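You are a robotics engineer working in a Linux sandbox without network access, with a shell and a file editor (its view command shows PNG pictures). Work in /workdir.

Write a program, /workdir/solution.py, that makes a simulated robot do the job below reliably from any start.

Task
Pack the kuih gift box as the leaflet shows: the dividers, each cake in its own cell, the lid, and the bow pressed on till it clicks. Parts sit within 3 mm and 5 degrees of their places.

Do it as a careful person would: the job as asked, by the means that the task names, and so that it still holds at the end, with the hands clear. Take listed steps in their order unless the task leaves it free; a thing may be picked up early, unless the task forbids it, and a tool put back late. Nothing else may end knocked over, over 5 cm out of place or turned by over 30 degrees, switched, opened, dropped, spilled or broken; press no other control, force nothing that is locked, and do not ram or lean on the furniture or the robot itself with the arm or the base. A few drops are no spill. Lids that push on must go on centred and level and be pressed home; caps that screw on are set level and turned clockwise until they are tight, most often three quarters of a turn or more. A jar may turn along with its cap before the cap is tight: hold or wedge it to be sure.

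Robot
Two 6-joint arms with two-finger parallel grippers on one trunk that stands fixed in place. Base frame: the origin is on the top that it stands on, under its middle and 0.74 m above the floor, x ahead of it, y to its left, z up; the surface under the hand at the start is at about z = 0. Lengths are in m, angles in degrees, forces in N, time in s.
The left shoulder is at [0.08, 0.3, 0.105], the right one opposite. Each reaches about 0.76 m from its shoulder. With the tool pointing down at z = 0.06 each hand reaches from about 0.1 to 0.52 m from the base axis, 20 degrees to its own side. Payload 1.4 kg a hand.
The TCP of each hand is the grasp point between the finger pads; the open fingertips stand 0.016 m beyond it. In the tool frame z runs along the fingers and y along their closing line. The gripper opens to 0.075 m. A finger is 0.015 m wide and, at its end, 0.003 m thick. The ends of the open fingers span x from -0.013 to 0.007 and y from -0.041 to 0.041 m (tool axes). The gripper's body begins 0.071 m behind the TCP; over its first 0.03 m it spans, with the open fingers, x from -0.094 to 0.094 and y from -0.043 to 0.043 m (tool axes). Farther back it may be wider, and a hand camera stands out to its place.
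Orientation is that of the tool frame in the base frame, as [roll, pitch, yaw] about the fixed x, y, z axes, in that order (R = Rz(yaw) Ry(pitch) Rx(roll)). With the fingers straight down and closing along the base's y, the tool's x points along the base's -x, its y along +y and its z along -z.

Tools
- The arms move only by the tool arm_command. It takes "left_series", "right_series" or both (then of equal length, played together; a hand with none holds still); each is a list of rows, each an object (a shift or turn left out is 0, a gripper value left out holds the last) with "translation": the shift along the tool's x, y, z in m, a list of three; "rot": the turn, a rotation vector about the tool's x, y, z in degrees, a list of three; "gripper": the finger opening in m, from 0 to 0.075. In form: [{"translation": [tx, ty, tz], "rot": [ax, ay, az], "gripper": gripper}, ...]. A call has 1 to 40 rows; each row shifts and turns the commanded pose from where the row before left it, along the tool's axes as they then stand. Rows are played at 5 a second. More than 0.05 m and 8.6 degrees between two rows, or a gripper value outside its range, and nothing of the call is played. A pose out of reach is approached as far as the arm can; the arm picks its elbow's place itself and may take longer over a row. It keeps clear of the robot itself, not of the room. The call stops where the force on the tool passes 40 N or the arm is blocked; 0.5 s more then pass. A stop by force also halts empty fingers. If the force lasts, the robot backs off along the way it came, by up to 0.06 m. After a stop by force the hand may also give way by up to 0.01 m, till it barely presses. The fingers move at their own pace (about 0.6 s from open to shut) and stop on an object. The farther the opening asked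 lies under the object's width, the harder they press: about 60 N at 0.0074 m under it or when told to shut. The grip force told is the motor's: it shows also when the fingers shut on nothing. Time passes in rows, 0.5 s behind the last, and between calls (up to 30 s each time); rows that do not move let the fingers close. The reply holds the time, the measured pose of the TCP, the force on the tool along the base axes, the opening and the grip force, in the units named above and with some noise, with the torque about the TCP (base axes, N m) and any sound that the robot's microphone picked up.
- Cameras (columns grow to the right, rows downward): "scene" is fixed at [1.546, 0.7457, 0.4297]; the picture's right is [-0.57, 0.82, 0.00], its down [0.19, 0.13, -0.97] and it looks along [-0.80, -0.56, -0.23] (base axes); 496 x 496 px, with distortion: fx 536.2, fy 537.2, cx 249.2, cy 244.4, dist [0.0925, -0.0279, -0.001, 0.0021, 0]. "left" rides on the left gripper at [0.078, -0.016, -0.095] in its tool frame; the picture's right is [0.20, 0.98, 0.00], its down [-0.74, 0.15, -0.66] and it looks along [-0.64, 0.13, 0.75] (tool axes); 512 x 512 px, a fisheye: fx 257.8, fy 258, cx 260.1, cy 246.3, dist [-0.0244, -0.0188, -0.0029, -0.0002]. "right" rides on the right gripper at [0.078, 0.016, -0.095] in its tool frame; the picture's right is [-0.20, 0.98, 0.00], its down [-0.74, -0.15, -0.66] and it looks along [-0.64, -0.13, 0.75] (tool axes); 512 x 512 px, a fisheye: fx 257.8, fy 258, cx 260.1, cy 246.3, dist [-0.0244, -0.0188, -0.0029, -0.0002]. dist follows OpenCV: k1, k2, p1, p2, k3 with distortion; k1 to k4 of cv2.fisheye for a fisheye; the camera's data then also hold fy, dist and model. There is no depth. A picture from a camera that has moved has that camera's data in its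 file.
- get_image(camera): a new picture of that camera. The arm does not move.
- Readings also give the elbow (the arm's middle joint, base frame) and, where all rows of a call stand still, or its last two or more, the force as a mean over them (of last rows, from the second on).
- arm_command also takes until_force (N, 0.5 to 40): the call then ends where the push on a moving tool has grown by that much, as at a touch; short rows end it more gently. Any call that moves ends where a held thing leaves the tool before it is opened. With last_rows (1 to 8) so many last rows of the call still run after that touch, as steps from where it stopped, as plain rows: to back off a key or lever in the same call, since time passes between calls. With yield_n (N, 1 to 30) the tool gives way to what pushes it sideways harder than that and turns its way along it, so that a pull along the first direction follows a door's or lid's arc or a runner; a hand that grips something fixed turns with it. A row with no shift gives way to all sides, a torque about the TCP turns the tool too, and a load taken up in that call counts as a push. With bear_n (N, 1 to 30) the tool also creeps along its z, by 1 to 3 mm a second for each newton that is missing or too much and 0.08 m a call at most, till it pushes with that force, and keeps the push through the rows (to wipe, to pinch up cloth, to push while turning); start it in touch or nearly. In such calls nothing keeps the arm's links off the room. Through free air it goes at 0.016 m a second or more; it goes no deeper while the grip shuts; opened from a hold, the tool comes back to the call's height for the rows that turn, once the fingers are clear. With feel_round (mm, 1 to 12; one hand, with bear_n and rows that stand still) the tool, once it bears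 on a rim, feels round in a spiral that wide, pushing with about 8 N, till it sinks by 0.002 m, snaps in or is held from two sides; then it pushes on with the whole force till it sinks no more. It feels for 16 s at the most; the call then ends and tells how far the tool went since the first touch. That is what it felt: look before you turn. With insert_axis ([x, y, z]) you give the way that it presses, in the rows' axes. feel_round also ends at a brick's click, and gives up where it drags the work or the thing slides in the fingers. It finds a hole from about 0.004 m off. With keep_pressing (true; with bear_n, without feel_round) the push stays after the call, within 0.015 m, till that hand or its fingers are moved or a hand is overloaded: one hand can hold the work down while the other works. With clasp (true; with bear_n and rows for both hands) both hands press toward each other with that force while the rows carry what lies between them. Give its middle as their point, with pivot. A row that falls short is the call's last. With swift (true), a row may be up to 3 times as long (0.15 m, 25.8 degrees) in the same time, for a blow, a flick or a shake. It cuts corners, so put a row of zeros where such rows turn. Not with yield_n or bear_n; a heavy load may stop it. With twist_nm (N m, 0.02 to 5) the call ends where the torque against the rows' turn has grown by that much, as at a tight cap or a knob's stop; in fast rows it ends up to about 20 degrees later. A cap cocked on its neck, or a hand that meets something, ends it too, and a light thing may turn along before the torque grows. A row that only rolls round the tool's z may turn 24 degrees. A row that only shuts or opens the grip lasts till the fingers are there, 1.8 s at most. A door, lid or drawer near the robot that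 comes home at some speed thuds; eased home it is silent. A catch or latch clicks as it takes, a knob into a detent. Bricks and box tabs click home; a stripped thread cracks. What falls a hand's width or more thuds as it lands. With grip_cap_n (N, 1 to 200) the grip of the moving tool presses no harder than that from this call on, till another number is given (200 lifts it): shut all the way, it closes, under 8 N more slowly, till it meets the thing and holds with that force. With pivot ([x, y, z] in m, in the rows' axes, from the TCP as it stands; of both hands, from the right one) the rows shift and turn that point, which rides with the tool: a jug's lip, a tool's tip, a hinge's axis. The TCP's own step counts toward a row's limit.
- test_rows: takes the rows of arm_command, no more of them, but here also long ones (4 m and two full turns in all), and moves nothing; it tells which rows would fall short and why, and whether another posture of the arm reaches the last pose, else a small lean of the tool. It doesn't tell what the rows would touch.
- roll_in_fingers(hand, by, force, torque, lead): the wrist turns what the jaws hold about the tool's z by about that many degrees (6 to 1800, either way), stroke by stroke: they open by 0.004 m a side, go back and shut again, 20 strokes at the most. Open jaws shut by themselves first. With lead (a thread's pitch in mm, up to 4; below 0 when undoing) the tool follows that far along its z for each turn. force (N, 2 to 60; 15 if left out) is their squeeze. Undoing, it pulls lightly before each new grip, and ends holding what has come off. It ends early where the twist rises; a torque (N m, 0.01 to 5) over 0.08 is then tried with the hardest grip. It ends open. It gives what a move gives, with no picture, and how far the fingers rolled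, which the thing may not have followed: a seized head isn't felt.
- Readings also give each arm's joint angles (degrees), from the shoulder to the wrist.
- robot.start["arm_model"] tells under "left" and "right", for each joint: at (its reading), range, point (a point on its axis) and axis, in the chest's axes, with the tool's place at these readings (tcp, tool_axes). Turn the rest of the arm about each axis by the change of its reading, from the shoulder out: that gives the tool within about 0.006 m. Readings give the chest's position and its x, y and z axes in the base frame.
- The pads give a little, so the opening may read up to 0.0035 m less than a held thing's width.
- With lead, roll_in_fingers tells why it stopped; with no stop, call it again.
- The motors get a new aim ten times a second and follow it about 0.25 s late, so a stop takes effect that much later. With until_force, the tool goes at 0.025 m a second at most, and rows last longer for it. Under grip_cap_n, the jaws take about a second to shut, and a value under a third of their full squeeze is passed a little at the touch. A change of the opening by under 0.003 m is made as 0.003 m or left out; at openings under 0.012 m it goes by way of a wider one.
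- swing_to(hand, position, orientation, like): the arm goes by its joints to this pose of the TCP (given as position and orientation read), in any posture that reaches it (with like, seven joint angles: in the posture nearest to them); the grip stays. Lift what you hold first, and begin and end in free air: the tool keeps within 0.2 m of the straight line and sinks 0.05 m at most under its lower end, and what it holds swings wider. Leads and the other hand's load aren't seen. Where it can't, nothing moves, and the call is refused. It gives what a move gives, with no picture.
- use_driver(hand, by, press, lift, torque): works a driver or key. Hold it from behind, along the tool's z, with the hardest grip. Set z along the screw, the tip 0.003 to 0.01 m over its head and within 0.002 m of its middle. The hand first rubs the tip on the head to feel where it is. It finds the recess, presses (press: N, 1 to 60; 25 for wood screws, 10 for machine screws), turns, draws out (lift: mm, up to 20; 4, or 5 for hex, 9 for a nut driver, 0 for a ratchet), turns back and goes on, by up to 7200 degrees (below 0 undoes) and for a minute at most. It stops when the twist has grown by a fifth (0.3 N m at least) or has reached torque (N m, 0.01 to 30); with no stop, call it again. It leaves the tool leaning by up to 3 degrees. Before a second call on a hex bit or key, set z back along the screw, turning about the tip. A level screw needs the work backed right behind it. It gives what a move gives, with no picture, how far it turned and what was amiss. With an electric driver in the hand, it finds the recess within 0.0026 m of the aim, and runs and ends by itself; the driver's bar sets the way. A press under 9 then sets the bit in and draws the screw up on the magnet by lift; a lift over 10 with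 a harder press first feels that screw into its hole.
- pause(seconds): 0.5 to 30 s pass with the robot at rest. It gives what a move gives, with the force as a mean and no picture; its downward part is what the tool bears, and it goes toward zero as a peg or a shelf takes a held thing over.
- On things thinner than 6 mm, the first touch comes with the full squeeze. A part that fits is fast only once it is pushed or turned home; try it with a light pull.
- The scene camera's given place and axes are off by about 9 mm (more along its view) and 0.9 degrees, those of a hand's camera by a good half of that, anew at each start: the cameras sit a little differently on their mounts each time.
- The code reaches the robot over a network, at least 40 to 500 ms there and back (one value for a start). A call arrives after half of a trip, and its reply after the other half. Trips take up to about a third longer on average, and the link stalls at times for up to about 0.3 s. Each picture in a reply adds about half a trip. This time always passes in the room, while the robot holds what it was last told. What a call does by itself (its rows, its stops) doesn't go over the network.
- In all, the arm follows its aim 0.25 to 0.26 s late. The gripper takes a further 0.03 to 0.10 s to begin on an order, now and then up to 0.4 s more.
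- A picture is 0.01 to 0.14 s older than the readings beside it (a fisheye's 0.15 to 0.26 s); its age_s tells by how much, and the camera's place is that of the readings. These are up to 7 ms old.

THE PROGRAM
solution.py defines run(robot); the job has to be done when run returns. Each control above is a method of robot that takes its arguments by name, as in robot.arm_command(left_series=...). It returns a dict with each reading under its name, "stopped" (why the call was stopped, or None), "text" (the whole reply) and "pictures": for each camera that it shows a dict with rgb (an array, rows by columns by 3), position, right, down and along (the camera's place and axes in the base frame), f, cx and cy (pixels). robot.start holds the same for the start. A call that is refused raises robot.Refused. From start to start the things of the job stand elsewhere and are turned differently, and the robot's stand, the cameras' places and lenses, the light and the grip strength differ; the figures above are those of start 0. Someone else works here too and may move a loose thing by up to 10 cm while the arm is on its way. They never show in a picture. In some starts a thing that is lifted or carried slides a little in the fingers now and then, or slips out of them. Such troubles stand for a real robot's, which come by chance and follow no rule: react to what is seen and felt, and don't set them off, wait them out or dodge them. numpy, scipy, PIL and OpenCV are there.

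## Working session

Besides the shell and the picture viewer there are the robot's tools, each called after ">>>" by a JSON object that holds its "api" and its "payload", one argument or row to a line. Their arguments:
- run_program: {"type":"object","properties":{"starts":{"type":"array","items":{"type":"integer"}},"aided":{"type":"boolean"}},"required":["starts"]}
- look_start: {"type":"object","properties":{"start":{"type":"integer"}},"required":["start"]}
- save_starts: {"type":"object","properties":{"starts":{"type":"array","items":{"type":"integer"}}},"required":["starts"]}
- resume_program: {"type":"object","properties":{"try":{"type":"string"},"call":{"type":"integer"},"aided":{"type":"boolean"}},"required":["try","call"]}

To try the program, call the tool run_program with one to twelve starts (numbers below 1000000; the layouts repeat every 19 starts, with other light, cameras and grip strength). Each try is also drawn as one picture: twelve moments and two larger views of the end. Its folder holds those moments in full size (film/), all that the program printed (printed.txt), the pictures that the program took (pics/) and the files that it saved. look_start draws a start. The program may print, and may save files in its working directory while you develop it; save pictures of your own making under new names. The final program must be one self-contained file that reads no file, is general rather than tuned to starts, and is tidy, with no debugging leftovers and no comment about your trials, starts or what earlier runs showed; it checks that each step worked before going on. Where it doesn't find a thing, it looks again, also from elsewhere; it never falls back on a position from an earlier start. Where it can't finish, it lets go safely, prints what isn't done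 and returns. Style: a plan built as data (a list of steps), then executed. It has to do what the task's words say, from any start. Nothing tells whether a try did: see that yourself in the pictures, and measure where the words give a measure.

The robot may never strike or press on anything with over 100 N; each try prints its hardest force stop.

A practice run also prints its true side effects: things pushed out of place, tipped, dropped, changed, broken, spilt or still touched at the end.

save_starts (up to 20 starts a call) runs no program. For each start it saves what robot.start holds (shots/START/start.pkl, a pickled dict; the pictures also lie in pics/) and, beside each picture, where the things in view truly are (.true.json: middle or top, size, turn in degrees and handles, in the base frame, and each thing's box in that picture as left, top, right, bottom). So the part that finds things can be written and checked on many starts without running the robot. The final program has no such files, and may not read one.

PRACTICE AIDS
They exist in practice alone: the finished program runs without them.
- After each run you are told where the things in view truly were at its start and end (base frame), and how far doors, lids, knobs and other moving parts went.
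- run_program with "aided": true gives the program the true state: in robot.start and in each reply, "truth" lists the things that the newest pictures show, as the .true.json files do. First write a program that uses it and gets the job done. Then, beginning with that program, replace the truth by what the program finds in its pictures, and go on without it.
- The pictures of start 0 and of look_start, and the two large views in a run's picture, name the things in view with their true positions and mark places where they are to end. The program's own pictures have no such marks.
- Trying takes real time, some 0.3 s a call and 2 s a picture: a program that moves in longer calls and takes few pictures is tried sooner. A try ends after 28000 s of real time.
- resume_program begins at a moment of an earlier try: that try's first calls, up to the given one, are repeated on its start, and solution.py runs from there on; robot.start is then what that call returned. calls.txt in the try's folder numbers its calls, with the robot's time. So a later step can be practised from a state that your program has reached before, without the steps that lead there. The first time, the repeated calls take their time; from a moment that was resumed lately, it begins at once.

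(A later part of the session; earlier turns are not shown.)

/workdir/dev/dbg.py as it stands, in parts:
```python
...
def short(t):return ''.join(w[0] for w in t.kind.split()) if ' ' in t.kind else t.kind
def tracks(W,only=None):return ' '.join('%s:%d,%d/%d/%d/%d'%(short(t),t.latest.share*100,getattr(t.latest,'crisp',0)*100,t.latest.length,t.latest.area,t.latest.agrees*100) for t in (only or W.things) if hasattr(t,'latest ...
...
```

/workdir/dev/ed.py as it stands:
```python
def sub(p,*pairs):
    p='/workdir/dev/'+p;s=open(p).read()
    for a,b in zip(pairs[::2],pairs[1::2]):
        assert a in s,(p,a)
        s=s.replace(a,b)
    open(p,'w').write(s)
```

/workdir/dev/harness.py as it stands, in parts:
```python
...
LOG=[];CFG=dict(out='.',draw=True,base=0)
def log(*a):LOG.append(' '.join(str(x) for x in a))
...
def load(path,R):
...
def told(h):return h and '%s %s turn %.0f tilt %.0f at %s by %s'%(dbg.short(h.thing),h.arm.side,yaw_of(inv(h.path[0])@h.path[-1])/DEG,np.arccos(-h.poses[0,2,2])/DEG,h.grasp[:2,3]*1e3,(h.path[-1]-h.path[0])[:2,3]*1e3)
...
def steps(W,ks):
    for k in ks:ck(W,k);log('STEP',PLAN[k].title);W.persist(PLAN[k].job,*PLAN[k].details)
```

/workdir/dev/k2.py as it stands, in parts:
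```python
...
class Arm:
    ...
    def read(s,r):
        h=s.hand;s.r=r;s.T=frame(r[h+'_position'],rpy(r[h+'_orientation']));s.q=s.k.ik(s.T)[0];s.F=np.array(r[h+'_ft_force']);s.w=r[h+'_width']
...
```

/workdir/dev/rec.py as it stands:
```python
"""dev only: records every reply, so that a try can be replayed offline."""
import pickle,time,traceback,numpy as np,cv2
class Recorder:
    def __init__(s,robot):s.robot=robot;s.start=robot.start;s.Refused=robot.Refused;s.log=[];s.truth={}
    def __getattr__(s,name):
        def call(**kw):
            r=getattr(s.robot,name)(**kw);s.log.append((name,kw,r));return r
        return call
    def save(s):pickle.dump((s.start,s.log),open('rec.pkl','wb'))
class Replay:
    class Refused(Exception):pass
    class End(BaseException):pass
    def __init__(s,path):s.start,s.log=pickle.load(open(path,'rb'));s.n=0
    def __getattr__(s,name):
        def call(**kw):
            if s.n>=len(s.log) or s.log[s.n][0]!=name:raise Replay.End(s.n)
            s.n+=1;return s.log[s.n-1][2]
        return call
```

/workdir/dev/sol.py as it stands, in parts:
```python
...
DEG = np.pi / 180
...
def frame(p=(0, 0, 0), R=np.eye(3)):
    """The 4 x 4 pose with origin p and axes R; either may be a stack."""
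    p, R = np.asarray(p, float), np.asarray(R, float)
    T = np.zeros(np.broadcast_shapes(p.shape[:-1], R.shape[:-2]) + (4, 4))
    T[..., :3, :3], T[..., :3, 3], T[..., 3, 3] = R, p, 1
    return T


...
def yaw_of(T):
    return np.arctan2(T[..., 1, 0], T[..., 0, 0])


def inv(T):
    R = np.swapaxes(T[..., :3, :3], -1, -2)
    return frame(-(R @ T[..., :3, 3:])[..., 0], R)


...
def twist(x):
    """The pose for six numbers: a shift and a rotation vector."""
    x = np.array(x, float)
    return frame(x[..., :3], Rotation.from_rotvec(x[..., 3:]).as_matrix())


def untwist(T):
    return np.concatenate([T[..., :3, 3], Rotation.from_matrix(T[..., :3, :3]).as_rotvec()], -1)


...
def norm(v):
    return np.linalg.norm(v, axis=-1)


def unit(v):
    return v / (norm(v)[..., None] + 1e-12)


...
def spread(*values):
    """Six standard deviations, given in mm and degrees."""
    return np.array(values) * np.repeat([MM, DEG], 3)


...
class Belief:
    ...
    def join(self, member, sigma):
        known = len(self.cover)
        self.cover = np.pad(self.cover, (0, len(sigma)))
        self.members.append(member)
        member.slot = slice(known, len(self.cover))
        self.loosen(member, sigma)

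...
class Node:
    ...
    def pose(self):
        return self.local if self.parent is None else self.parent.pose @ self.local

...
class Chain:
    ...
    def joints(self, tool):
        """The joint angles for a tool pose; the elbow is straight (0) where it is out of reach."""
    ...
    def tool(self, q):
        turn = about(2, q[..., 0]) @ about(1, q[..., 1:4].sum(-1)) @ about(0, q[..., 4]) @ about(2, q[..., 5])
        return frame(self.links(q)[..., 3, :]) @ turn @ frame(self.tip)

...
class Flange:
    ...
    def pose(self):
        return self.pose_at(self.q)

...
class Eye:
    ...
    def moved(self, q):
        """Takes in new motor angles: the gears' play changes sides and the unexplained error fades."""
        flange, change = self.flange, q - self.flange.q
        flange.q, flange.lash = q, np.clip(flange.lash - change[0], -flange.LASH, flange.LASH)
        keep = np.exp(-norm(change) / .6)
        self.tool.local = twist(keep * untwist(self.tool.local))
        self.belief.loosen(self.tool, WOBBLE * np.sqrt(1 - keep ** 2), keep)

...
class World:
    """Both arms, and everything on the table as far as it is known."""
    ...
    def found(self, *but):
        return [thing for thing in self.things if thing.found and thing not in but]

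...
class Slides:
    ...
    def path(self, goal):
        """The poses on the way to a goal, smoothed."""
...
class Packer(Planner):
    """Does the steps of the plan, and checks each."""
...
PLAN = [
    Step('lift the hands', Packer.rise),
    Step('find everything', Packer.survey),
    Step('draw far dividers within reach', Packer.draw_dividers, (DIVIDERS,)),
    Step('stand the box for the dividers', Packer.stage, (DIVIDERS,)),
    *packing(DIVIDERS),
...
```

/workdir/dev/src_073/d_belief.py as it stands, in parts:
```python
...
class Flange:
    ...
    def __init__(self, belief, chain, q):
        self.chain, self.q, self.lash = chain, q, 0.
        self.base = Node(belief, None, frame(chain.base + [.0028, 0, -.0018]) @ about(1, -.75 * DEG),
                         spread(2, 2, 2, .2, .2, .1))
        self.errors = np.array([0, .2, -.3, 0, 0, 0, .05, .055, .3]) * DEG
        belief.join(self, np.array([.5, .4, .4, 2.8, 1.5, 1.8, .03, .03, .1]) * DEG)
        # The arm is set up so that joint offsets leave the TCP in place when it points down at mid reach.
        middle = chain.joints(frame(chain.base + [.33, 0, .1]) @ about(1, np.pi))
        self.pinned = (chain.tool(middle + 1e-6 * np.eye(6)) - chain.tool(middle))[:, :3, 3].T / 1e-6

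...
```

```bash
cd /workdir/dev; cat > fp.py <<'EOF'
"""fp.py RUN REC nlooks: replays a plain try's pictures (poses taken from the camera's data)."""
from harness import *
import glob,json
from PIL import Image
run,rec,N=sys.argv[1],sys.argv[2],int(sys.argv[3])
start=pickle.load(open(rec,'rb'));start=start[0] if isinstance(start,tuple) else start
def pic(f):
    d=json.load(open(f[:-3]+'json'));d['rgb']=np.array(Image.open(f).convert('RGB'));return d
def cam(d):return frame(d['position'],Rotation.from_matrix(np.array([d['right'],d['down'],d['along']]).T).as_matrix())
files=[f for f in sorted(glob.glob(f'/workdir/runs/{run}/pics/*.png')) if '000_' not in f]
class Fake(Replay):
    def __init__(s):
        s.start=start;s.n=0;s.k=0;s.W=None;s.reply=dict(start)
    def arm_command(s,**kw):
        side='left' if 'left_series' in kw else 'right';rows=kw[side+'_series'];a=s.W.arms[side=='right'];T=a.aim
        r=dict(s.reply)
        for row in rows:
            T=T@twist(np.r_[row['translation'],np.array(row['rot'])*DEG])
            if 'gripper' in row:r[side+'_width']=row['gripper']
        s.set(r,side,T);r['stopped']=None;r['text']='';s.reply=r;return r
    def set(s,r,side,T):
        r[side+'_position']=T[:3,3];r[side+'_orientation']=Rotation.from_matrix(T[:3,:3]).as_euler('xyz',degrees=True)
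    def get_image(s,camera):
        if s.k>=N or camera not in files[s.k]:raise Replay.End(s.k)
        d=pic(files[s.k]);s.k+=1;a=s.W.arms[camera=='right']
        T=cam(d)@inv(cam(start['pictures'][camera]))@a.told(start)
        log('PIC',files[s.k-1][-14:],'off %.0f mm'%(1e3*norm((T-a.chain.tool(a.q))[:3,3])))
        s.set(s.reply,camera,T);a.moved(a.chain.joints(T));return dict(pictures={camera:d})
R=Fake();W=R.W=Packer(R);CFG.update(out='/tmp/rp');os.makedirs('/tmp/rp',exist_ok=True)
old=World.look
def look(W,arm,*w):
    r=old(W,arm,*w)
    log('TR',dbg.tracks(W));log('AT',' '.join('%s %.0f,%.0f,%.0f'%(dbg.short(t),*(t.pose[:2,3]*1e3),yaw_of(t.pose)/DEG) for t in W.things[:6] if t.found))
    log('ERR',arm.flange.errors[:6]/DEG,untwist(arm.flange.base.local)/U,untwist(arm.camera.local)/U);return r
World.look=look
try:steps(W,range(len(PLAN)))
except (Replay.End,Setback) as e:print('end',e)
for l in LOG:
    if not l.startswith(' '):print(l[:330])
EOF
python3 fp.py 073_start105 ../runs/074_start105/rec.pkl 11
```

```text
Setback: the grip on the box is amiss
end 11
CK 0 0
STEP lift the hands
CK 1 0
STEP find everything
PIC s/005_left.png off 1 mm
look 1 left   
TR 
AT box 489,170,156 rack 774,92,-179
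ERR [ 0.1  0.2 -0.3 -1.7 -0.3 -1. ] [ 62.6 300.1  -1.4  -0.   -0.8   0. ] [ 78.5 -14.2 -95.3 -34.5 -27.8  74.8]
PIC s/007_left.png off 2 mm
look 2 left  MISSED rack 
TR box:19,40/369/3989/69 rack:0,2/68/565/13 yd:2,0/68/88/0 yd:32,59/74/114/68
AT box 486,165,156 tray 218,99,180 rack 773,87,-179 leaflet 478,-266,85 bow 209,-221,93
ERR [ 0.2  0.3 -0.3 -1.6  0.4 -1.5] [ 62.8 300.   -1.9   0.   -0.7   0. ] [ 78.6 -14.2 -95.4 -34.5 -27.8  74.8]
PIC s/010_left.png off 1 mm
look 3 left   
TR box:0,18/298/3161/64 tray:45,57/929/13479/90 rack:38,56/104/745/75 leaflet:80,93/453/4044/104 bow:16,49/76/388/70 yd:0,0/64/58/0 wd:15,59/64/94/3 pc:28,23/112/743/82 yc:24,21/114/908/73 bc:29,34/214/931/74 gc:69,88/154/821/102 yd:45,54/48/70/99 wd:46,58/48/105/119 pc:28,28/116/827/103 yc:29,27/118/907/75 gc:54,64/146/772/103
AT box 494,136,156 tray 204,99,-178 rack 777,65,-178 leaflet 481,-263,90 lid 748,-126,176 bow 210,-235,94
ERR [ 0.   0.2 -0.3 -0.3  1.8 -4.5] [ 63.1 300.8  -1.8   0.2  -0.8   0. ] [ 78.6 -14.2 -95.3 -34.5 -27.8  74.8]
PIC s/012_left.png off 3 mm
look 4 left   
TR box:72,89/425/3688/135 rack:66,85/54/823/94 leaflet:87,96/1281/14770/103 lid:32,88/442/215/67 yd:47,75/72/111/104 wd:96,89/76/163/134 yd:76,72/74/138/107 wd:100,86/60/178/140
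AT box 495,144,157 tray 204,99,-176 rack 776,79,-177 leaflet 488,-257,92 lid 750,-113,177 bow 216,-235,94
ERR [-0.2  0.2 -0.2 -0.3  1.3 -5.8] [ 63.2 300.2  -1.7   0.2  -0.8  -0. ] [ 78.7 -14.2 -95.2 -34.5 -27.9  74.8]
PIC s/015_left.png off 2 mm
look 5 left   
TR box:71,87/471/3966/138 lid:31,93/350/211/59 yd:88,79/68/223/109 wd:98,87/66/247/137 yd:81,60/66/240/108 wd:97,82/68/247/158
AT box 495,144,157 tray 204,99,-177 rack 775,78,-177 leaflet 487,-257,92 lid 748,-113,177 bow 215,-236,94
ERR [-0.   0.1 -0.3  0.   1.8 -5.6] [ 63.8 299.6  -1.1   0.2  -1.   -0. ] [ 78.7 -14.2 -95.2 -34.6 -27.9  74.8]
PIC /019_right.png off 2 mm
look 6 right   
TR box:73,75/179/1234/129 leaflet:73,79/1174/25450/100 lid:38,84/446/227/68 yd:100,83/48/206/83 wd:93,65/52/198/135 yd:89,58/34/204/96 wd:92,67/50/187/115
AT box 497,146,158 tray 205,99,-176 rack 777,83,-176 leaflet 492,-253,93 lid 752,-108,178 bow 220,-237,94
ERR [ 0.1  0.2 -0.4  2.5  1.7 -1.2] [  61.3 -301.    -1.2    0.    -0.8   -0. ] [ 74.5  14.9 -88.9 -29.3 -36.1  96.7]
PIC /021_right.png off 2 mm
look 7 right   
TR box:73,84/282/2466/119 tray:85,96/529/5833/96 rack:71,53/26/635/73 leaflet:81,86/1403/25321/102 lid:46,90/306/145/79 bow:58,73/48/243/93 yd:100,85/56/229/86 wd:86,65/56/208/105 pc:80,80/82/444/83 yc:94,84/106/662/101 bc:21,33/132/469/95 gc:81,83/124/573/100 yd:88,67/56/220/96 wd:95,70/62/194/90 pc:86,86/76/412/83 yc:83,82/94/
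AT box 497,146,158 tray 207,97,-176 rack 776,83,-176 leaflet 492,-253,93 lid 752,-108,178 bow 221,-237,94
ERR [ 0.2  0.1 -0.5  2.7  1.8 -1. ] [  61.1 -301.1   -1.2    0.    -0.8   -0. ] [ 74.8  14.8 -88.7 -29.5 -36.2  96.7]
PIC /024_right.png off 2 mm
look 8 right   
TR box:84,83/219/2226/122 tray:70,91/870/8745/103 rack:52,23/34/532/79 leaflet:90,98/243/1476/103 lid:44,83/418/214/68 yd:98,91/48/166/91 wd:94,61/46/144/86 pc:72,67/68/444/75 yc:91,87/108/830/102 bc:69,91/202/831/94 gc:54,92/130/639/107 yd:92,79/48/157/97 wd:89,64/56/126/82 pc:75,88/88/537/89 yc:92,93/98/664/102 bc:69,85/178/66
AT box 497,146,157 tray 207,96,-176 rack 776,83,-176 leaflet 493,-252,93 lid 751,-108,178 bow 221,-238,94
ERR [ 0.1  0.  -0.5  2.8  1.8 -1. ] [  61.1 -300.9   -1.6   -0.    -0.9   -0. ] [ 74.8  14.5 -88.5 -29.6 -36.1  96.7]
PIC /026_right.png off 1 mm
look 9 right   
TR box:63,81/365/2882/125 tray:91,92/264/646/84 rack:81,33/30/662/78 leaflet:72,91/706/10672/103 lid:36,89/496/262/83 yd:67,50/56/237/81 wd:91,54/56/213/74 pc:80,78/46/266/100 gc:41,85/56/256/100 yd:73,68/58/227/98 wd:95,73/58/194/85 gc:31,69/44/190/111
AT box 497,146,157 tray 207,96,-176 rack 776,83,-176 leaflet 492,-252,93 lid 751,-108,178 bow 221,-238,94
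ERR [-0.   0.  -0.4  2.8  1.8 -1.1] [  61.2 -301.1   -1.5   -0.1   -0.9   -0. ] [ 74.9  14.4 -88.5 -29.6 -36.1  96.6]
CK 2 0
STEP draw far dividers within reach
TUGS 1 [ 68.2  96.9  81.7 113.3] yd left turn -16 tilt 50 at [88.9 -0. ] by [-41.5  30.9] | yd left turn 0 tilt 50 at [88.9  0. ] by [-53.7  11.9] | wd left turn 0 tilt 50 at [88.9  0. ] by [-53.7  11.9] | wd left turn 0 tilt 50 at [88.9  0. ] by [-53.6  11.9]
STAND 4 left [496.7 145.8] 157 -> [436.7 301.8] 142 rel 90 11s
PIC s/032_left.png off 166 mm
look 10 left box:77,88/650/8389/133  
TR box:77,88/650/8389/133 rack:95,82/58/637/94 leaflet:72,96/283/2690/104 lid:40,84/560/354/56 yd:82,89/58/382/110 wd:100,100/24/646/146 yd:48,75/58/536/110 wd:94,95/82/647/175
AT box 496,146,157 tray 207,96,-176 rack 775,83,-176 leaflet 492,-252,93 lid 750,-108,178 bow 221,-237,94
ERR [ 0.4 -0.  -0.4  0.2  1.8 -5.8] [ 65.3 299.5  -1.4   0.2  -0.9   0. ] [ 78.6 -14.3 -95.2 -34.6 -27.8  74.9]
PIC s/035_left.png off 106 mm
look 11 left box:68,92/840/12929/111  
TR box:68,92/840/12929/111 rack:89,94/38/585/105 leaflet:55,72/717/9939/104 lid:35,95/270/168/44 yd:36,68/70/118/107
AT box 495,147,158 tray 207,96,-176 rack 774,84,-176 leaflet 492,-251,93 lid 750,-107,178 bow 221,-237,94
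ERR [ 0.3  0.  -0.6  0.3  1.7 -5.9] [ 65.5 299.2  -1.8   0.2  -0.9   0. ] [ 78.4 -14.3 -95.3 -34.6 -27.7  74.9]
SETBACK the grip on the box is amiss
```

```bash
cd /workdir/dev; cat > /tmp/e.py <<'EOF'
import sys;sys.path.insert(0,'/workdir/dev')
from harness import *
import glob
class R:start={}
seen={}
for f in sorted(glob.glob('/workdir/runs/*/ck_end.pkl')):
    try:W=load(f,R)
    except Exception as e:continue
    if W.looks>40:seen[f.split('_start')[1].split('/')[0]]=(f[14:17],[a.flange.errors[:6]/DEG for a in W.arms])
for k,(r,e) in seen.items():print(r,k,*e)
E=np.array([x for r,e in seen.values() for x in e]);print(E.mean(0),E.std(0),abs(E).max(0))
EOF
python3 /tmp/e.py; grep -n "def survey" -B30 -A50 src/*.py | cut -d- -f3- | head -150
```

```text
028 2 [ 0.2  0.4 -0.3 -1.6  1.1  2.9] [-0.1  0.5 -0.5  0.9 -0.9 -0.6]
064 0 [ 0.3  0.4 -0.3 -2.7 -0.   1. ] [ 0.4 -0.1 -0.3 -1.5  0.7  0.9]
053 1 [ 0.   0.1  0.1 -0.2  2.3 -1.7] [-0.2  0.1 -0.3 -0.2  1.1 -0.8]
064 3 [ 0.   0.3 -0.   1.7 -0.8  1.3] [ 0.3 -0.2  0.2  1.  -0.9  2.6]
063 9 [-0.6  0.  -0.  -3.6 -1.4  0.8] [ 0.1  0.4 -0.3  4.9 -0.3 -0.7]
064 10 [-0.   0.5 -0.4  0.3  1.6 -6.5] [-0.1  0.3 -0.2  2.7  1.4 -1.4]
064 11 [-0.2  0.1 -0.3  1.5 -1.   0.8] [ 0.4  0.1 -0.2 -1.9  0.8 -0.6]
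064 16 [ 0.1  0.8 -0.9 -3.   0.5 -0.6] [ 0.1  0.4 -0.6  1.4  1.  -1.3]
064 7 [ 0.4  0.5 -0.3 -3.8 -0.6 -1.3] [ 0.   0.2 -0.7  2.3 -2.2 -1.4]
065 20 [-0.   0.1  0.1 -0.2  2.3 -1.7] [-0.3  0.  -0.3 -0.1  1.  -0.8]
065 21 [ 0.5  0.1 -0.3 -1.1  1.2  3. ] [-0.   0.1 -0.2  0.8 -0.9 -0.6]
065 23 [ 0.6  0.3  0.4 -2.3  2.4 -1. ] [ 0.2  0.  -0.3 -2.6  2.  -4.1]
065 24 [ 0.3  0.4 -0.2  1.1 -1.   0.2] [ 0.6  0.1 -0.5 -0.1  0.1 -1.3]
065 25 [-0.3  0.5 -0.5  0.9  0.3 -2.8] [-0.1  0.7 -0.2  1.4  0.5 -2.6]
065 27 [ 0.5  0.4 -0.2 -1.3  2.5 -1.3] [ 0.3  0.3 -0.3  1.1  1.4  1.4]
071 28 [-0.7 -0.  -0.  -3.8 -1.3  0.8] [ 0.2  0.5 -0.3  4.7 -0.2 -0.3]
071 31 [-0.2  0.2 -0.  -0.  -1.1  2.1] [ 0.1  0.2 -0.  -0.8  0.2 -2.8]
072 32 [-0.   0.5 -0.3  0.8  0.3 -0.5] [ 0.1  0.1 -0.5  0.3  0.1  1.9]
071 33 [ 0.3  0.4 -0.2  3.  -0.9  2.4] [ 0.4 -0.3  0.   4.5 -0.3 -0.8]
072 34 [-0.4 -0.4 -0.2 -1.6 -1.2  1.1] [-0.3  0.4 -0.2 -0.5 -1.   1.6]
071 36 [ 0.2  0.1 -0.2 -3.6 -1.3 -0.8] [-0.2 -0.2 -0.2 -3.4 -1.9 -0.8]
072 22 [-0.3  0.3 -0.1  1.7 -0.8  1.3] [ 0.   0.  -0.1  1.1 -0.8  2.5]
072 35 [ 0.1  0.4 -0.  -3.4  0.5 -0.7] [ 0.1  0.3 -0.6  1.4  0.9 -1.4]
072 37 [ 0.1  0.4 -0.5 -3.   0.9 -5. ] [-0.   0.2 -0.6 -0.4  0.7 -1.5]
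072 40 [ 0.6  0.3 -0.1 -1.4  1.   3. ] [ 0.3  0.2 -0.2  0.8 -1.  -0.7]
074 105 [-0.2  0.2 -0.4  0.5  1.5 -6.5] [-0.2  0.1 -0.2  2.9  1.4 -1.6]
[ 0.1  0.2 -0.2 -0.1  0.2 -0.5] [0.3 0.2 0.2 2.2 1.2 2.1] [0.7 0.8 0.9 4.9 2.5 6.5]
            self.go(arm, stance(arm, 0, *TUCKED))
        return done()

    def vantages(self, arm, point):
        """Postures from which this hand's camera has the point in free view, the best first."""
        heading = np.arctan2(*(point - arm.chain.base)[1::-1])
        turn, tilt, far = self.dice.uniform([-40, 0, .2], [40, 55, .5], (300, 3)).T
        poses = (frame(point) @ about(2, heading + turn * DEG) @ leaning(tilt)
                 @ frame(far[:, None] * [.25, 0, -.97] - arm.camera.local[:3, 3]))
        q = arm.joints_for(poses)
        cost = arm.strain(q) + 8 * far + tilt / 60 + self.dice.random(300) * .5
        best = np.argsort(cost)[:min(40, np.isfinite(cost).sum())]
        best = best[self.room(arm, q[best]) > .025]
        return [(cost[k], arm, q[k]) for k in best]

    def inspect(self, thing):
        """Looks at a thing from close by, from elsewhere if need be, and at last all over the table."""
        for _ in range(3):
            choices = [choice for arm in self.arms for choice in self.vantages(arm, thing.pose[:3, 3])[:1]]
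            if choices:
                _, arm, q = min(choices, key=lambda choice: choice[0])
                self.go(self.use(arm), q)
                if self.look(arm, thing):
                    return
        thing.missed = True
        if thing.parent is self.box:
            thing.put(None, thing.pose, ROUGH)
        if not any(self.scan(lookouts, lambda: not thing.missed) for lookouts in (LOOKOUTS, FAR_LOOKOUTS)):
            raise Setback(f'the {thing.kind} is nowhere to be seen')

src/h_moves.py:147:    def survey(self):
        """Finds everything, and learns on the way how the arms and cameras truly stand."""
        self.scan(LOOKOUTS, lambda: False)
        if self.leaflet.found:
            self.scan(FAR_LOOKOUTS, lambda: all(thing.found for thing in self.things))
        missing = [thing.kind for thing in self.things if not thing.found]
        if missing:
            raise Setback('not found: ' + ', '.join(missing))
```

```bash
cd /workdir/dev; sed -n 1,125p src/h_moves.py
```

```text
# ---------------------------------------------------------------- getting about

def leaning(tilt):
    """The tool pointing down and ahead along x, tilted by so many degrees from upright."""
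    return about(1, np.pi - np.asarray(tilt) * DEG)


def raised(poses, up, back=0.):
    return shift(z=up) @ poses @ shift(z=-back)


def stance(arm, heading, out, up, tilt):
    """The posture with the TCP at this heading (degrees), distance and height from the arm's base."""
    facing = frame(arm.chain.base) @ about(2, np.asarray(heading) * DEG)
    return arm.chain.joints(facing @ shift(out, 0, up) @ leaning(tilt))


TUCKED = (.2, .32, 45)
# Where each hand looks from when things are sought: heading toward the other arm, distance, height, tilt.
LOOKOUTS = [(0, .22, .32, 45), (35, .28, .25, 22), (65, .27, .25, 22), (35, .3, .32, 50), (-10, .28, .25, 22)]
FAR_LOOKOUTS = [(heading, out, up, tilt) for out, up, tilt in ((.45, .2, 40), (.3, .17, 10), (.56, .16, 45))
                for heading in (20, 45, -5, 70, -30, 90)]
TRAVEL = np.array([.45, .35, .3, .2, .15, .1])      # roughly how far each joint carries the hand (m a radian)


class Mover(World):
    """Moves the arms so that they keep clear of everything."""

    def __init__(self, robot):
        super().__init__(robot)
        self.dice = np.random.default_rng(1)

    def room(self, arm, q, opening=None, but=(), load=None, alone=False):
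        """The least gap between the arm in each posture, with its load, and anything else."""
        balls, other = arm.balls(q, opening), self.other(arm)
        hand, own = balls[..., :-9, :], balls[..., -9:-6, :]
        balls = np.delete(balls, -9, -2)
        if load is not None:
            balls = np.concatenate([carry(arm.flange.pose_at(q) @ load[1], load[0].bulk.balls), balls], -2)
        theirs = other.balls(other.q)[np.r_[0, 1, -25:0]]
        gaps = [(balls[..., 2] - balls[..., 3]).min(-1), TRUNK.gap(np.eye(4), np.delete(balls, [-8, -7], -2))]
        for some, more, spare in [(hand, own, .01)] + [(balls[..., ::2, :], theirs, .05)] * (not alone):
            apart = norm(some[..., :, None, :3] - more[..., None, :, :3]) - some[..., 3:] - more[..., None, :, 3]
            gaps.append(apart.min((-1, -2)) - spare)
        for thing in self.found(arm.held, *but):
            gaps.append(thing.bulk.gap(thing.pose, balls) - .008 * (thing is self.leaflet))
        return np.min(gaps, 0)

    def route(self, arm, goal, margin=.014):
        """The shortest clear way to a posture over straight stretches of the joints, or None."""
        load = arm.held and (arm.held, arm.held.local)
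        ends = np.array([arm.q, goal])
        tools, rooms = arm.flange.pose_at(ends), self.room(arm, ends, load=load)
        lifted = [arm.joints_for(raised(tools, up, back))
                  for up, back in ((.02, .02), (.04, 0), (.05, .05), (.1, .05), (.15, .15))]
        headings = np.sort(ends[:, 0]) / DEG + [-40, 40]
        drawn = stance(arm, *self.dice.uniform([headings[0], .2, .1, 10], [headings[1], .55, .35, 55], (40, 4)).T)
        drawn[:, 4:] = self.dice.random((40, 1)) * ends[self.dice.integers(2, size=40), 4:]
        stops = np.concatenate([*lifted, stance(arm, ends[:, 0] / DEG, *TUCKED), drawn])
        stops = stops[np.isfinite(arm.strain(stops))]
        stops = np.r_[ends, stops[self.room(arm, stops, load=load) > margin]]
        lengths = norm((stops[:, None] - stops) * TRAVEL) + .03
        checked = set()
        while True:
            before = dijkstra(lengths, indices=1, return_predecessors=True)[1]
            if before[0] < 0:
                return None
            way = [0]
            while way[-1] != 1:
                way.append(before[way[-1]])
            for a, b in set(zip(way, way[1:])) - checked:
                q = np.linspace(stops[a], stops[b], int(lengths[a, b] / .012) + 2)
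                away = norm(arm.flange.pose_at(q)[:, None, :3, 3] - tools[:, :3, 3])
                if (self.room(arm, q, load=load) < np.minimum((rooms - MM + .15 * away).min(1), margin)).any():
                    lengths[a, b] = lengths[b, a] = 0
                    break
                checked.add((a, b))
            else:
                return stops[way[1:]]

    def go(self, arm, goal, grip=None):
        """Travels to a posture."""
        way = self.route(arm, goal)
        if way is None:
            raise Setback('no clear way')
        for q in way:
            if arm.follow([q], .025 if arm.held else .04, free=True, grip=grip):
                raise Setback('the arm was stopped on its way')

    def park(self, arm):
        """Tucks an arm in, turned away from the other one."""
        q = stance(arm, np.array([40, 25, 10, -5, -20, -35]) * np.sign(arm.chain.base[1]), *TUCKED)
        q = q[np.argmax(np.minimum(self.room(arm, q), .025))]
        if norm(q - arm.q) > .1:
            self.go(arm, q)

    def use(self, arm):
        """Gets the other arm out of this one's way."""
        self.park(self.other(arm))
        return arm

    def rise(self):
        """Lifts both hands from where they start, before anything is known of the table."""
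        for arm in self.arms:
            arm.follow([stance(arm, arm.q[0] / DEG, *place) for place in ((.33, .2, 15), (.22, .32, 45))], .04)

    def scan(self, lookouts, done):
        """Looks from one lookout after the other until done says so."""
        for arm in self.arms:
            for k, (heading, *place) in enumerate(lookouts):
                q = stance(arm, -heading * np.sign(arm.chain.base[1]), *place)
                if done():
                    return True
                if np.isfinite(arm.strain(q)) and self.room(arm, q, .075) > .02 and self.route(arm, q) is not None:
                    self.go(arm, q, grip=(.075, .05, .03, .015)[k % 4])
                    self.look(arm)
            self.go(arm, stance(arm, 0, *TUCKED))
        return done()

    def vantages(self, arm, point):
        """Postures from which this hand's camera has the point in free view, the best first."""
        heading = np.arctan2(*(point - arm.chain.base)[1::-1])
        turn, tilt, far = self.dice.uniform([-40, 0, .2], [40, 55, .5], (300, 3)).T
        poses = (frame(point) @ about(2, heading + turn * DEG) @ leaning(tilt)
                 @ frame(far[:, None] * [.25, 0, -.97] - arm.camera.local[:3, 3]))
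```

```bash
cd /workdir/dev; python3 - <<'EOF'
s=open('fp.py').read()
s=s.replace("run,rec,N=sys.argv[1],sys.argv[2],int(sys.argv[3])","run,rec,N=sys.argv[1],sys.argv[2],int(sys.argv[3]);rng=np.random.default_rng(int(os.environ.get('SEED',0)));V=int(os.environ.get('V',1))")
s=s.replace("r[side+'_width']=row['gripper']","r[side+'_width']=min(.075,row['gripper']+rng.normal()*.0003)")
s=s.replace("@a.told(start)\n","@a.told(start)@twist(rng.normal(size=6)*spread(.1,.1,.1,.05,.05,.05))\n")
s=s.replace("    if not l.startswith(' '):print(l[:330])","    if V and not l.startswith(' '):print(l[:330])\nprint(*[a.flange.errors[:6]/DEG for a in W.arms],[l for l in LOG if l.startswith('AT')][-1])")
open('fp.py','w').write(s)
EOF
for s in 1 2 3 4 5 6 7 8; do SEED=$s V=0 python3 fp.py 073_start105 ../runs/074_start105/rec.pkl 9 | tail -1 & [ $((s%2)) = 0 ] && wait; done
```

```text
[ 0.3  0.1 -0.2  0.1  1.7 -5.8] [ 0.   0.1 -0.4  2.8  1.8 -1.3] AT box 497,146,157 tray 207,96,-176 rack 776,83,-176 leaflet 493,-252,93 lid 751,-108,178 bow 221,-238,94
[ 0.1  0.2 -0.2  0.1  1.6 -5.5] [-0.2  0.  -0.6  2.9  1.8 -1.3] AT box 494,145,157 tray 206,96,-176 rack 773,78,-177 leaflet 490,-253,92 lid 746,-111,179 bow 218,-236,93
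[-0.  -0.  -0.1  0.4  1.6 -5.7] [-0.1  0.1 -0.3  2.7  1.9 -1.2] AT box 501,147,157 tray 211,94,-176 rack 773,80,-177 leaflet 495,-252,93 lid 749,-108,179 bow 222,-239,96
[ 0.6  0.4 -0.2 -1.7  0.  -3.3] [-1.   0.1 -0.3  2.3  3.5  1.1] AT box 520,135,153 tray 229,95,-180 rack 821,77,-178 leaflet 495,-263,89 lid 766,-139,-97 bow 227,-262,90
[ 0.2  0.  -0.2  0.3  1.6 -5.8] [ 0.   0.  -0.4  2.8  1.7 -1.3] AT box 496,146,157 tray 208,92,-176 rack 773,83,-176 leaflet 493,-251,93 lid 749,-105,179 bow 221,-240,96
[ 0.   0.5 -0.2 -2.   0.1 -3.2] [-0.8  0.2 -0.3  2.4  2.5  0.1] AT box 512,140,155 tray 220,96,-178 rack 801,69,-179 leaflet 494,-256,90 lid 767,-123,177 bow 219,-264,89
[ 0.4  0.1 -0.2  0.   1.7 -5.6] [-0.   0.  -0.5  2.8  1.7 -1.3] AT box 496,146,157 tray 207,96,-176 rack 776,82,-176 leaflet 492,-252,93 lid 751,-108,177 bow 219,-235,94
[ 0.7  0.4 -0.2 -1.9  0.2 -2.9] [-1.2  0.  -0.3  2.5  2.8  0.1] AT box 517,137,154 tray 225,95,-179 rack 829,73,-178 leaflet 494,-260,90 lid 759,-132,-96 bow 226,-264,90
```

```bash
cd /workdir/dev; df -h /workdir | tail -1; cat > svx.py <<'EOF'
"""svx.py: cuts the surveys out of the recorded tries."""
from harness import *
import glob,re
os.makedirs('/workdir/sv',exist_ok=True)
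for f in sorted(glob.glob('/workdir/runs/*/ck_end.pkl')):
    d=os.path.dirname(f);out='/workdir/sv/'+os.path.basename(d)+'.pkl'
    if int(os.path.basename(d)[:3])<63 or os.path.exists(out) or not os.path.exists(d+'/rec.pkl'):continue
    if 'resume=' in open(d+'/solution.py').read():continue
    R=Replay(d+'/rec.pkl')
    try:W=load(f,R)
    except Exception as e:print(d,e);continue
    if W.looks<40:continue
    cut=[];n=0
    for name,kw,r in R.log:
        r={k:v for k,v in r.items() if k not in('truth',) and (k!='pictures' or name=='get_image')}
        cut.append((name,kw,r));n+=name=='get_image'
        if n==9:break
    pickle.dump((R.start,cut,[a.flange.errors for a in W.arms]),open(out,'wb'));print(out,[k['camera'][0] for n,k,r in cut if n=='get_image'])
EOF
python3 svx.py; grep -n "def persist" -A40 src/j_work.py
```

```text
/dev/vda        252G   13G   69G  16% /
/workdir/sv/063_start9.pkl ['l', 'l', 'l', 'l', 'l', 'r', 'r', 'r', 'r']
/workdir/sv/064_start0.pkl ['l', 'l', 'l', 'l', 'l', 'r', 'r', 'r', 'r']
/workdir/sv/064_start10.pkl ['l', 'l', 'l', 'l', 'l', 'r', 'r', 'r', 'r']
/workdir/sv/064_start11.pkl ['l', 'l', 'l', 'l', 'l', 'r', 'r', 'r', 'r']
/workdir/sv/064_start16.pkl ['l', 'l', 'l', 'l', 'l', 'r', 'r', 'r', 'r']
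/workdir/sv/064_start3.pkl ['l', 'l', 'l', 'l', 'l', 'r', 'r', 'r', 'r']
/workdir/sv/064_start7.pkl ['l', 'l', 'l', 'l', 'r', 'r', 'r', 'r', 'r']
/workdir/sv/065_start20.pkl ['l', 'l', 'l', 'l', 'l', 'r', 'r', 'r', 'r']
/workdir/sv/065_start21.pkl ['l', 'l', 'l', 'l', 'r', 'r', 'r', 'r', 'r']
/workdir/sv/065_start23.pkl ['l', 'l', 'l', 'l', 'l', 'r', 'r', 'r', 'r']
/workdir/sv/065_start24.pkl ['l', 'l', 'l', 'l', 'l', 'r', 'r', 'r', 'r']
/workdir/sv/065_start25.pkl ['l', 'l', 'l', 'l', 'l', 'r', 'r', 'r', 'r']
/workdir/sv/065_start27.pkl ['l', 'l', 'l', 'l', 'l', 'r', 'r', 'r', 'r']
/workdir/runs/067_start20 unhashable type: 'Step'
/workdir/runs/067_start27 unhashable type: 'Step'
/workdir/runs/068_start20 unhashable type: 'Step'
/workdir/runs/068_start21 unhashable type: 'Step'
/workdir/runs/069_start20 unhashable type: 'Step'
/workdir/runs/069_start21 unhashable type: 'Step'
/workdir/runs/070_start20 unhashable type: 'Step'
/workdir/runs/070_start21 unhashable type: 'Step'
/workdir/sv/071_start28.pkl ['l', 'l', 'l', 'l', 'l', 'r', 'r', 'r', 'r']
/workdir/sv/071_start31.pkl ['l', 'l', 'l', 'l', 'l', 'r', 'r', 'r', 'r']
/workdir/sv/071_start32.pkl ['l', 'l', 'l', 'l', 'l', 'r', 'r', 'r', 'r']
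/workdir/sv/071_start33.pkl ['l', 'l', 'l', 'l', 'l', 'r', 'r', 'r', 'r']
/workdir/sv/071_start34.pkl ['l', 'l', 'l', 'l', 'l', 'r', 'r', 'r', 'r']
/workdir/sv/071_start36.pkl ['l', 'l', 'l', 'l', 'l', 'r', 'r', 'r', 'r']
/workdir/sv/072_start22.pkl ['l', 'l', 'l', 'l', 'l', 'r', 'r', 'r', 'r']
/workdir/sv/072_start32.pkl ['l', 'l', 'l', 'l', 'l', 'r', 'r', 'r', 'r']
/workdir/sv/072_start34.pkl ['l', 'l', 'l', 'l', 'l', 'r', 'r', 'r', 'r']
/workdir/sv/072_start35.pkl ['l', 'l', 'l', 'l', 'l', 'r', 'r', 'r', 'r']
/workdir/sv/072_start37.pkl ['l', 'l', 'l', 'l', 'r', 'r', 'r', 'r', 'r']
/workdir/sv/072_start40.pkl ['l', 'l', 'l', 'l', 'r', 'r', 'r', 'r', 'r']
/workdir/sv/074_start105.pkl ['l', 'l', 'l', 'l', 'l', 'r', 'r', 'r', 'r']
322:    def persist(self, job, *details):
323-        """Does a job, and takes it up afresh after a setback."""
324-        doubted = None
325-        for self.setbacks in range(TRIES):
326-            try:
327-                if doubted is not None:
328-                    self.recover(doubted)
329-                return job(self, *details)
330-            except (Setback, self.robot.Refused) as setback:
331-                print('Setback:', setback)
332-                doubted = getattr(setback, 'doubted', ())
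333-        raise Setback('too many setbacks')
334-
335-    def let_go(self):
336-        """Puts back what a hand still holds, and tucks both arms in."""
337-        for arm in self.arms:
338-            try:
339-                self.persist(Packer.withdraw, arm)
340-            except Setback:
341-                print(f'The {arm.side} arm could not be tucked in.')
342-
343-    def withdraw(self, arm):
344-        if arm.held:
345-            self.put_back(arm)
346-        self.clear(arm)
347-        self.park(arm)
```

```bash
cd /workdir/dev; cat > svb.py <<'EOF'
"""svb.py part seed size passes: the survey from wrong first guesses at the wrist errors."""
import sys,glob,pickle,os,numpy as np,cv2
cv2.setNumThreads(1)
from sol import *
np.set_printoptions(precision=1,suppress=True,linewidth=200)
part,seed,size,passes=int(sys.argv[1]),int(sys.argv[2]),float(sys.argv[3]),int(sys.argv[4])
class R:
    def get_image(s,camera):return s.r
for n,f in list(enumerate(sorted(glob.glob('/workdir/sv/*.pkl'))))[part::2]:
    start,cut,true=pickle.load(open(f,'rb'));rng=np.random.default_rng(seed*100+n)
    guess=[]
    for e in true:
        g=np.array([0,.2,-.3,0,0,0,.05,.055,.3])*DEG;g[3:6]=e[3:6]+unit(rng.normal(size=3)*[1,.6,1])*size*DEG;guess.append(g)
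    out=f[12:-4]+' off %s %s'%tuple((g-e)[3:6]/DEG for g,e in zip(guess,true))
    for p in range(passes):
        r=R();r.start=start;W=World(r);merits=[[],[]]
        for a,g in zip(W.arms,guess):a.flange.errors[3:6]=g[3:6]
        for name,kw,rep in cut:
            if name=='get_image':
                r.r=rep;k=int(kw['camera']=='right');a=W.arms[k];old=W.judge;known=W.found();first={}
                def judge(arm,node,*x):
                    m=old(arm,node,*x)
                    if node in known and node not in first:first[node]=m
                    return m
                W.judge=judge;W.look(a);del W.judge
                merits[k].append([(m.merit,m.length,getattr(m,'surprise',0)) for m in first.values() if m.length>90])
            else:
                a=W.arms['right_series' in kw];a.moved(a.chain.joints(a.told(rep)));a.opening=rep[a.side+'_width']
        guess=[a.flange.errors for a in W.arms];err=[norm((g-e)[3:6])/DEG for g,e in zip(guess,true)]
        M=[np.array(sum(m,[])).reshape(-1,3) for m in merits]
        out+=' | err %.1f %.1f merit %.2f %.2f sur %.0f %.0f lack %d'%(*err,*[m[:,0].mean() for m in M],*[np.minimum(m[:,2],50).mean() for m in M],len(W.things)-len(W.found()))+' BAD'*(max(err)>1.5)
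        if max(err)<1.5:break
    print(out,flush=True)
EOF
cat > svb.sh <<'EOF'
#!/bin/bash
export OMP_NUM_THREADS=1 OPENBLAS_NUM_THREADS=1
python3 svb.py 0 $@ > /tmp/sv0.txt & python3 svb.py 1 $@ > /tmp/sv1.txt; wait; cat /tmp/sv0.txt /tmp/sv1.txt
EOF
chmod +x svb.sh; time ./svb.sh 1 7 3
```

```text
Traceback (most recent call last):
  File "/workdir/dev/svb.py", line 31, in <module>
    out+=' | err %.1f %.1f merit %.2f %.2f sur %.0f %.0f lack %d'%(*err,*[m[:,0].mean() for m in M],*[np.minimum(m[:,2],50).mean() for m in M],len(W.things)-len(W.found()))+' BAD'*(max(err)>1.5)
                                                                                                                                                                             ~~~~~~^^~~~~~~~~~~~~~
TypeError: can't multiply sequence by non-int of type 'numpy.bool'
Traceback (most recent call last):
  File "/workdir/dev/svb.py", line 31, in <module>
    out+=' | err %.1f %.1f merit %.2f %.2f sur %.0f %.0f lack %d'%(*err,*[m[:,0].mean() for m in M],*[np.minimum(m[:,2],50).mean() for m in M],len(W.things)-len(W.found()))+' BAD'*(max(err)>1.5)
                                                                                                                                                                             ~~~~~~^^~~~~~~~~~~~~~
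TypeError: can't multiply sequence by non-int of type 'numpy.bool'

real	0m5.653s
user	0m10.571s
sys	0m0.323s
```

```bash
cd /workdir/dev; sed -i "s/' BAD'\*(max(err)>1.5)/' BAD'*int(max(err)>1.5)/" svb.py; time ./svb.sh 1 7 3
```

```text
063_start9 off [-5.8  0.9  3.9] [ 2.9 -3.   5.6] | err 0.8 0.5 merit 0.88 0.85 sur 1 1 lack 0
064_start10 off [2.5 5.3 3.9] [-5.3 -1.7  4.2] | err 3.3 2.8 merit 0.75 0.38 sur 2 1 lack 1 BAD | err 0.2 0.5 merit 0.88 0.86 sur 1 1 lack 0
064_start16 off [ 4.4  2.6 -4.8] [-1.2  0.   6.9] | err 0.5 0.4 merit 0.82 0.89 sur 1 1 lack 1
064_start7 off [6.  1.3 3.3] [-0.7  2.5 -6.5] | err 0.2 0.5 merit 0.76 0.82 sur 2 1 lack 0
065_start21 off [5.8 0.1 4. ] [-5.   1.7  4.6] | err 1.1 0.8 merit 0.91 0.86 sur 2 3 lack 0
065_start24 off [1.4 0.5 6.8] [-0.3 -7.  -0.1] | err 0.5 0.9 merit 0.87 0.83 sur 2 2 lack 0
065_start27 off [-6.   2.5 -2.6] [ 0.7 -1.7  6.8] | err 0.6 0.6 merit 0.91 0.84 sur 1 1 lack 0
071_start31 off [-4.8  0.7 -5. ] [5.3 4.4 1.2] | err 0.5 0.2 merit 0.86 0.82 sur 1 1 lack 0
071_start33 off [-3.9  0.1  5.8] [-5.5 -0.2  4.3] | err 0.4 0.7 merit 0.89 0.80 sur 1 1 lack 0
071_start36 off [-6.   3.3  1.3] [-6.9  0.8 -0.8] | err 0.7 1.5 merit 0.80 0.82 sur 2 2 lack 0
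072_start32 off [-5.2  4.6  0.3] [-3.2  4.6 -4.2] | err 4.0 3.9 merit 0.66 0.30 sur 2 0 lack 0 BAD | err 0.7 0.8 merit 0.87 0.85 sur 1 1 lack 0
072_start35 off [-6.9 -1.1  0.1] [ 6.  -3.5 -0.6] | err 1.9 0.4 merit 0.67 0.79 sur 4 1 lack 1 BAD | err 0.7 0.5 merit 0.86 0.86 sur 1 1 lack 1
072_start40 off [-1.8 -2.  -6.5] [-5.8  2.4  3. ] | err 5.1 4.7 merit 0.62 0.38 sur 3 0 lack 0 BAD | err 1.5 0.8 merit 0.72 0.80 sur 5 3 lack 0 BAD | err 0.2 0.3 merit 0.80 0.87 sur 1 1 lack 0
064_start0 off [-3.5 -5.4  2.7] [ 6.1 -1.5  3. ] | err 0.7 0.7 merit 0.86 0.59 sur 3 1 lack 0
064_start11 off [ 5.2 -3.6  3. ] [-4.1  2.2 -5.3] | err 4.6 0.7 merit 0.36 0.61 sur 2 1 lack 0 BAD | err 0.6 0.7 merit 0.81 0.80 sur 2 2 lack 0
064_start3 off [-0.2  2.5  6.5] [-0.3 -0.9  6.9] | err 0.9 0.9 merit 0.84 0.78 sur 2 2 lack 0
065_start20 off [ 2.2 -6.6 -0.3] [ 6. -3.  2.] | err 1.4 0.6 merit 0.86 0.84 sur 2 2 lack 0
065_start23 off [5.5 4.4 0. ] [-6.3  2.3  2. ] | err 1.1 0.5 merit 0.76 0.80 sur 3 2 lack 0
065_start25 off [-3.6 -5.8  1.5] [-1.8  0.3  6.8] | err 5.4 5.1 merit 0.32 0.48 sur 1 1 lack 1 BAD | err 0.6 0.6 merit 0.87 0.79 sur 1 1 lack 0
071_start28 off [ 6.9  1.4 -0.3] [-4.6  1.2  5.1] | err 0.5 0.3 merit 0.84 0.85 sur 2 1 lack 0
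071_start32 off [ 4.2 -4.8 -2.9] [ 5.   0.  -4.9] | err 4.6 6.1 merit 0.72 0.36 sur 3 1 lack 0 BAD | err 1.7 3.8 merit 0.85 0.42 sur 3 0 lack 0 BAD | err 0.1 0.6 merit 0.86 0.85 sur 0 0 lack 0
071_start34 off [-0.   2.6 -6.5] [ 6.6 -0.6 -2.2] | err 0.6 0.3 merit 0.87 0.85 sur 1 1 lack 0
072_start22 off [-3.6  4.7 -3.7] [-4.7  1.8  4.9] | err 6.1 3.3 merit 0.30 0.42 sur 2 1 lack 0 BAD | err 0.4 0.5 merit 0.86 0.82 sur 1 0 lack 0
072_start34 off [-3.4 -4.9  3.7] [-5.   4.1  2.7] | err 0.9 0.8 merit 0.83 0.83 sur 2 2 lack 0
072_start37 off [-4.2 -0.9  5.5] [1.7 4.7 4.9] | err 6.4 2.3 merit 0.38 0.61 sur 0 2 lack 0 BAD | err 1.1 0.2 merit 0.68 0.87 sur 4 1 lack 0
074_start105 off [-5.9 -3.8 -0.5] [-3.4 -4.1 -4.5] | err 1.1 0.7 merit 0.80 0.81 sur 2 2 lack 0
real	2m11.970s
user	4m12.416s
sys	0m1.775s
```

```bash
cd /workdir/dev; python3 - <<'EOF'
from ed import sub
sub('src/d_belief.py','[.5, .4, .4, 2.8, 1.5, 1.8, .03, .03, .1]','[.5, .4, .4, 3, 2.2, 3, .03, .03, .1]')
EOF
python3 build.py; ./svb.sh 1 7 3 | cut -d'|' -f2-; echo; ./svb.sh 2 4 3 | cut -d'|' -f2- | awk '{print $2,$3,$5,$6,$11,$12}' | tr '\n' ';'
```

```text
 err 0.6 0.4 merit 0.89 0.85 sur 1 1 lack 0
 err 1.8 2.0 merit 0.79 0.44 sur 3 1 lack 1 BAD | err 0.3 0.5 merit 0.88 0.86 sur 1 2 lack 0
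 err 0.5 0.7 merit 0.79 0.83 sur 1 2 lack 1
 err 0.2 0.4 merit 0.80 0.85 sur 3 1 lack 0
 err 1.0 0.7 merit 0.91 0.89 sur 1 1 lack 0
 err 0.3 0.8 merit 0.87 0.84 sur 2 1 lack 0
 err 0.5 0.3 merit 0.91 0.84 sur 1 1 lack 0
 err 0.7 1.7 merit 0.84 0.58 sur 2 2 lack 0 BAD | err 0.1 0.1 merit 0.85 0.82 sur 0 0 lack 0
 err 0.4 0.7 merit 0.88 0.79 sur 0 1 lack 0
 err 2.5 4.0 merit 0.58 0.41 sur 3 1 lack 0 BAD | err 0.8 1.7 merit 0.86 0.74 sur 2 2 lack 0 BAD | err 0.2 0.7 merit 0.89 0.84 sur 1 1 lack 0
 err 5.7 5.4 merit 0.30 0.40 sur 0 0 lack 0 BAD | err 0.2 0.8 merit 0.87 0.85 sur 1 1 lack 0
 err 1.0 0.4 merit 0.83 0.74 sur 3 2 lack 3
 err 5.2 7.1 merit 0.65 0.25 sur 4 0 lack 1 BAD | err 0.8 0.9 merit 0.73 0.71 sur 6 5 lack 0
 err 1.0 0.5 merit 0.86 0.58 sur 2 1 lack 0
 err 1.4 0.4 merit 0.84 0.79 sur 1 3 lack 0
 err 1.3 0.5 merit 0.82 0.78 sur 2 2 lack 0
 err 1.1 0.4 merit 0.88 0.85 sur 1 1 lack 0
 err 1.7 0.7 merit 0.81 0.53 sur 2 2 lack 0 BAD | err 0.6 0.5 merit 0.85 0.84 sur 0 1 lack 0
 err 1.2 0.3 merit 0.77 0.74 sur 3 2 lack 0
 err 0.6 0.3 merit 0.84 0.83 sur 1 1 lack 0
 err 5.0 6.4 merit 0.70 0.38 sur 2 1 lack 0 BAD | err 0.8 0.9 merit 0.86 0.65 sur 2 1 lack 0
 err 0.4 0.4 merit 0.87 0.85 sur 1 1 lack 0
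 err 0.9 0.3 merit 0.68 0.81 sur 2 2 lack 0
 err 0.7 0.7 merit 0.85 0.85 sur 1 1 lack 0
 err 8.6 5.6 merit 0.32 0.42 sur 0 1 lack 0 BAD | err 0.6 0.2 merit 0.83 0.84 sur 1 1 lack 0
 err 0.8 0.6 merit 0.80 0.84 sur 2 1 lack 0

0.2 0.3 0.89 0.86 0 ;0.5 0.1 0.88 0.85 0 ;0.3 0.5 0.79 0.81 1 ;0.3 0.1 0.85 0.85 0 ;0.2 0.1 0.78 0.89 0 ;0.2 0.7 0.87 0.83 0 ;0.5 0.2 0.90 0.84 0 ;3.9 1.5 0.57 0.45 0 BAD;0.2 0.4 0.87 0.79 0 ;1.9 1.4 0.58 0.72 0 BAD;0.3 0.7 0.88 0.84 0 ;0.2 0.4 0.86 0.90 1 ;0.6 0.7 0.68 0.82 0 ;0.2 0.2 0.87 0.84 0 ;0.9 0.3 0.85 0.84 0 ;0.4 0.5 0.84 0.80 0 ;0.7 0.2 0.89 0.87 0 ;0.5 0.4 0.84 0.82 0 ;0.1 0.3 0.89 0.80 0 ;0.2 0.6 0.89 0.85 0 ;0.3 0.4 0.87 0.85 0 ;0.2 0.8 0.87 0.86 0 ;0.4 0.2 0.86 0.82 0 ;0.2 0.6 0.88 0.85 0 ;1.2 0.3 0.81 0.84 0 ;0.8 0.5 0.83 0.84 0 ;
```

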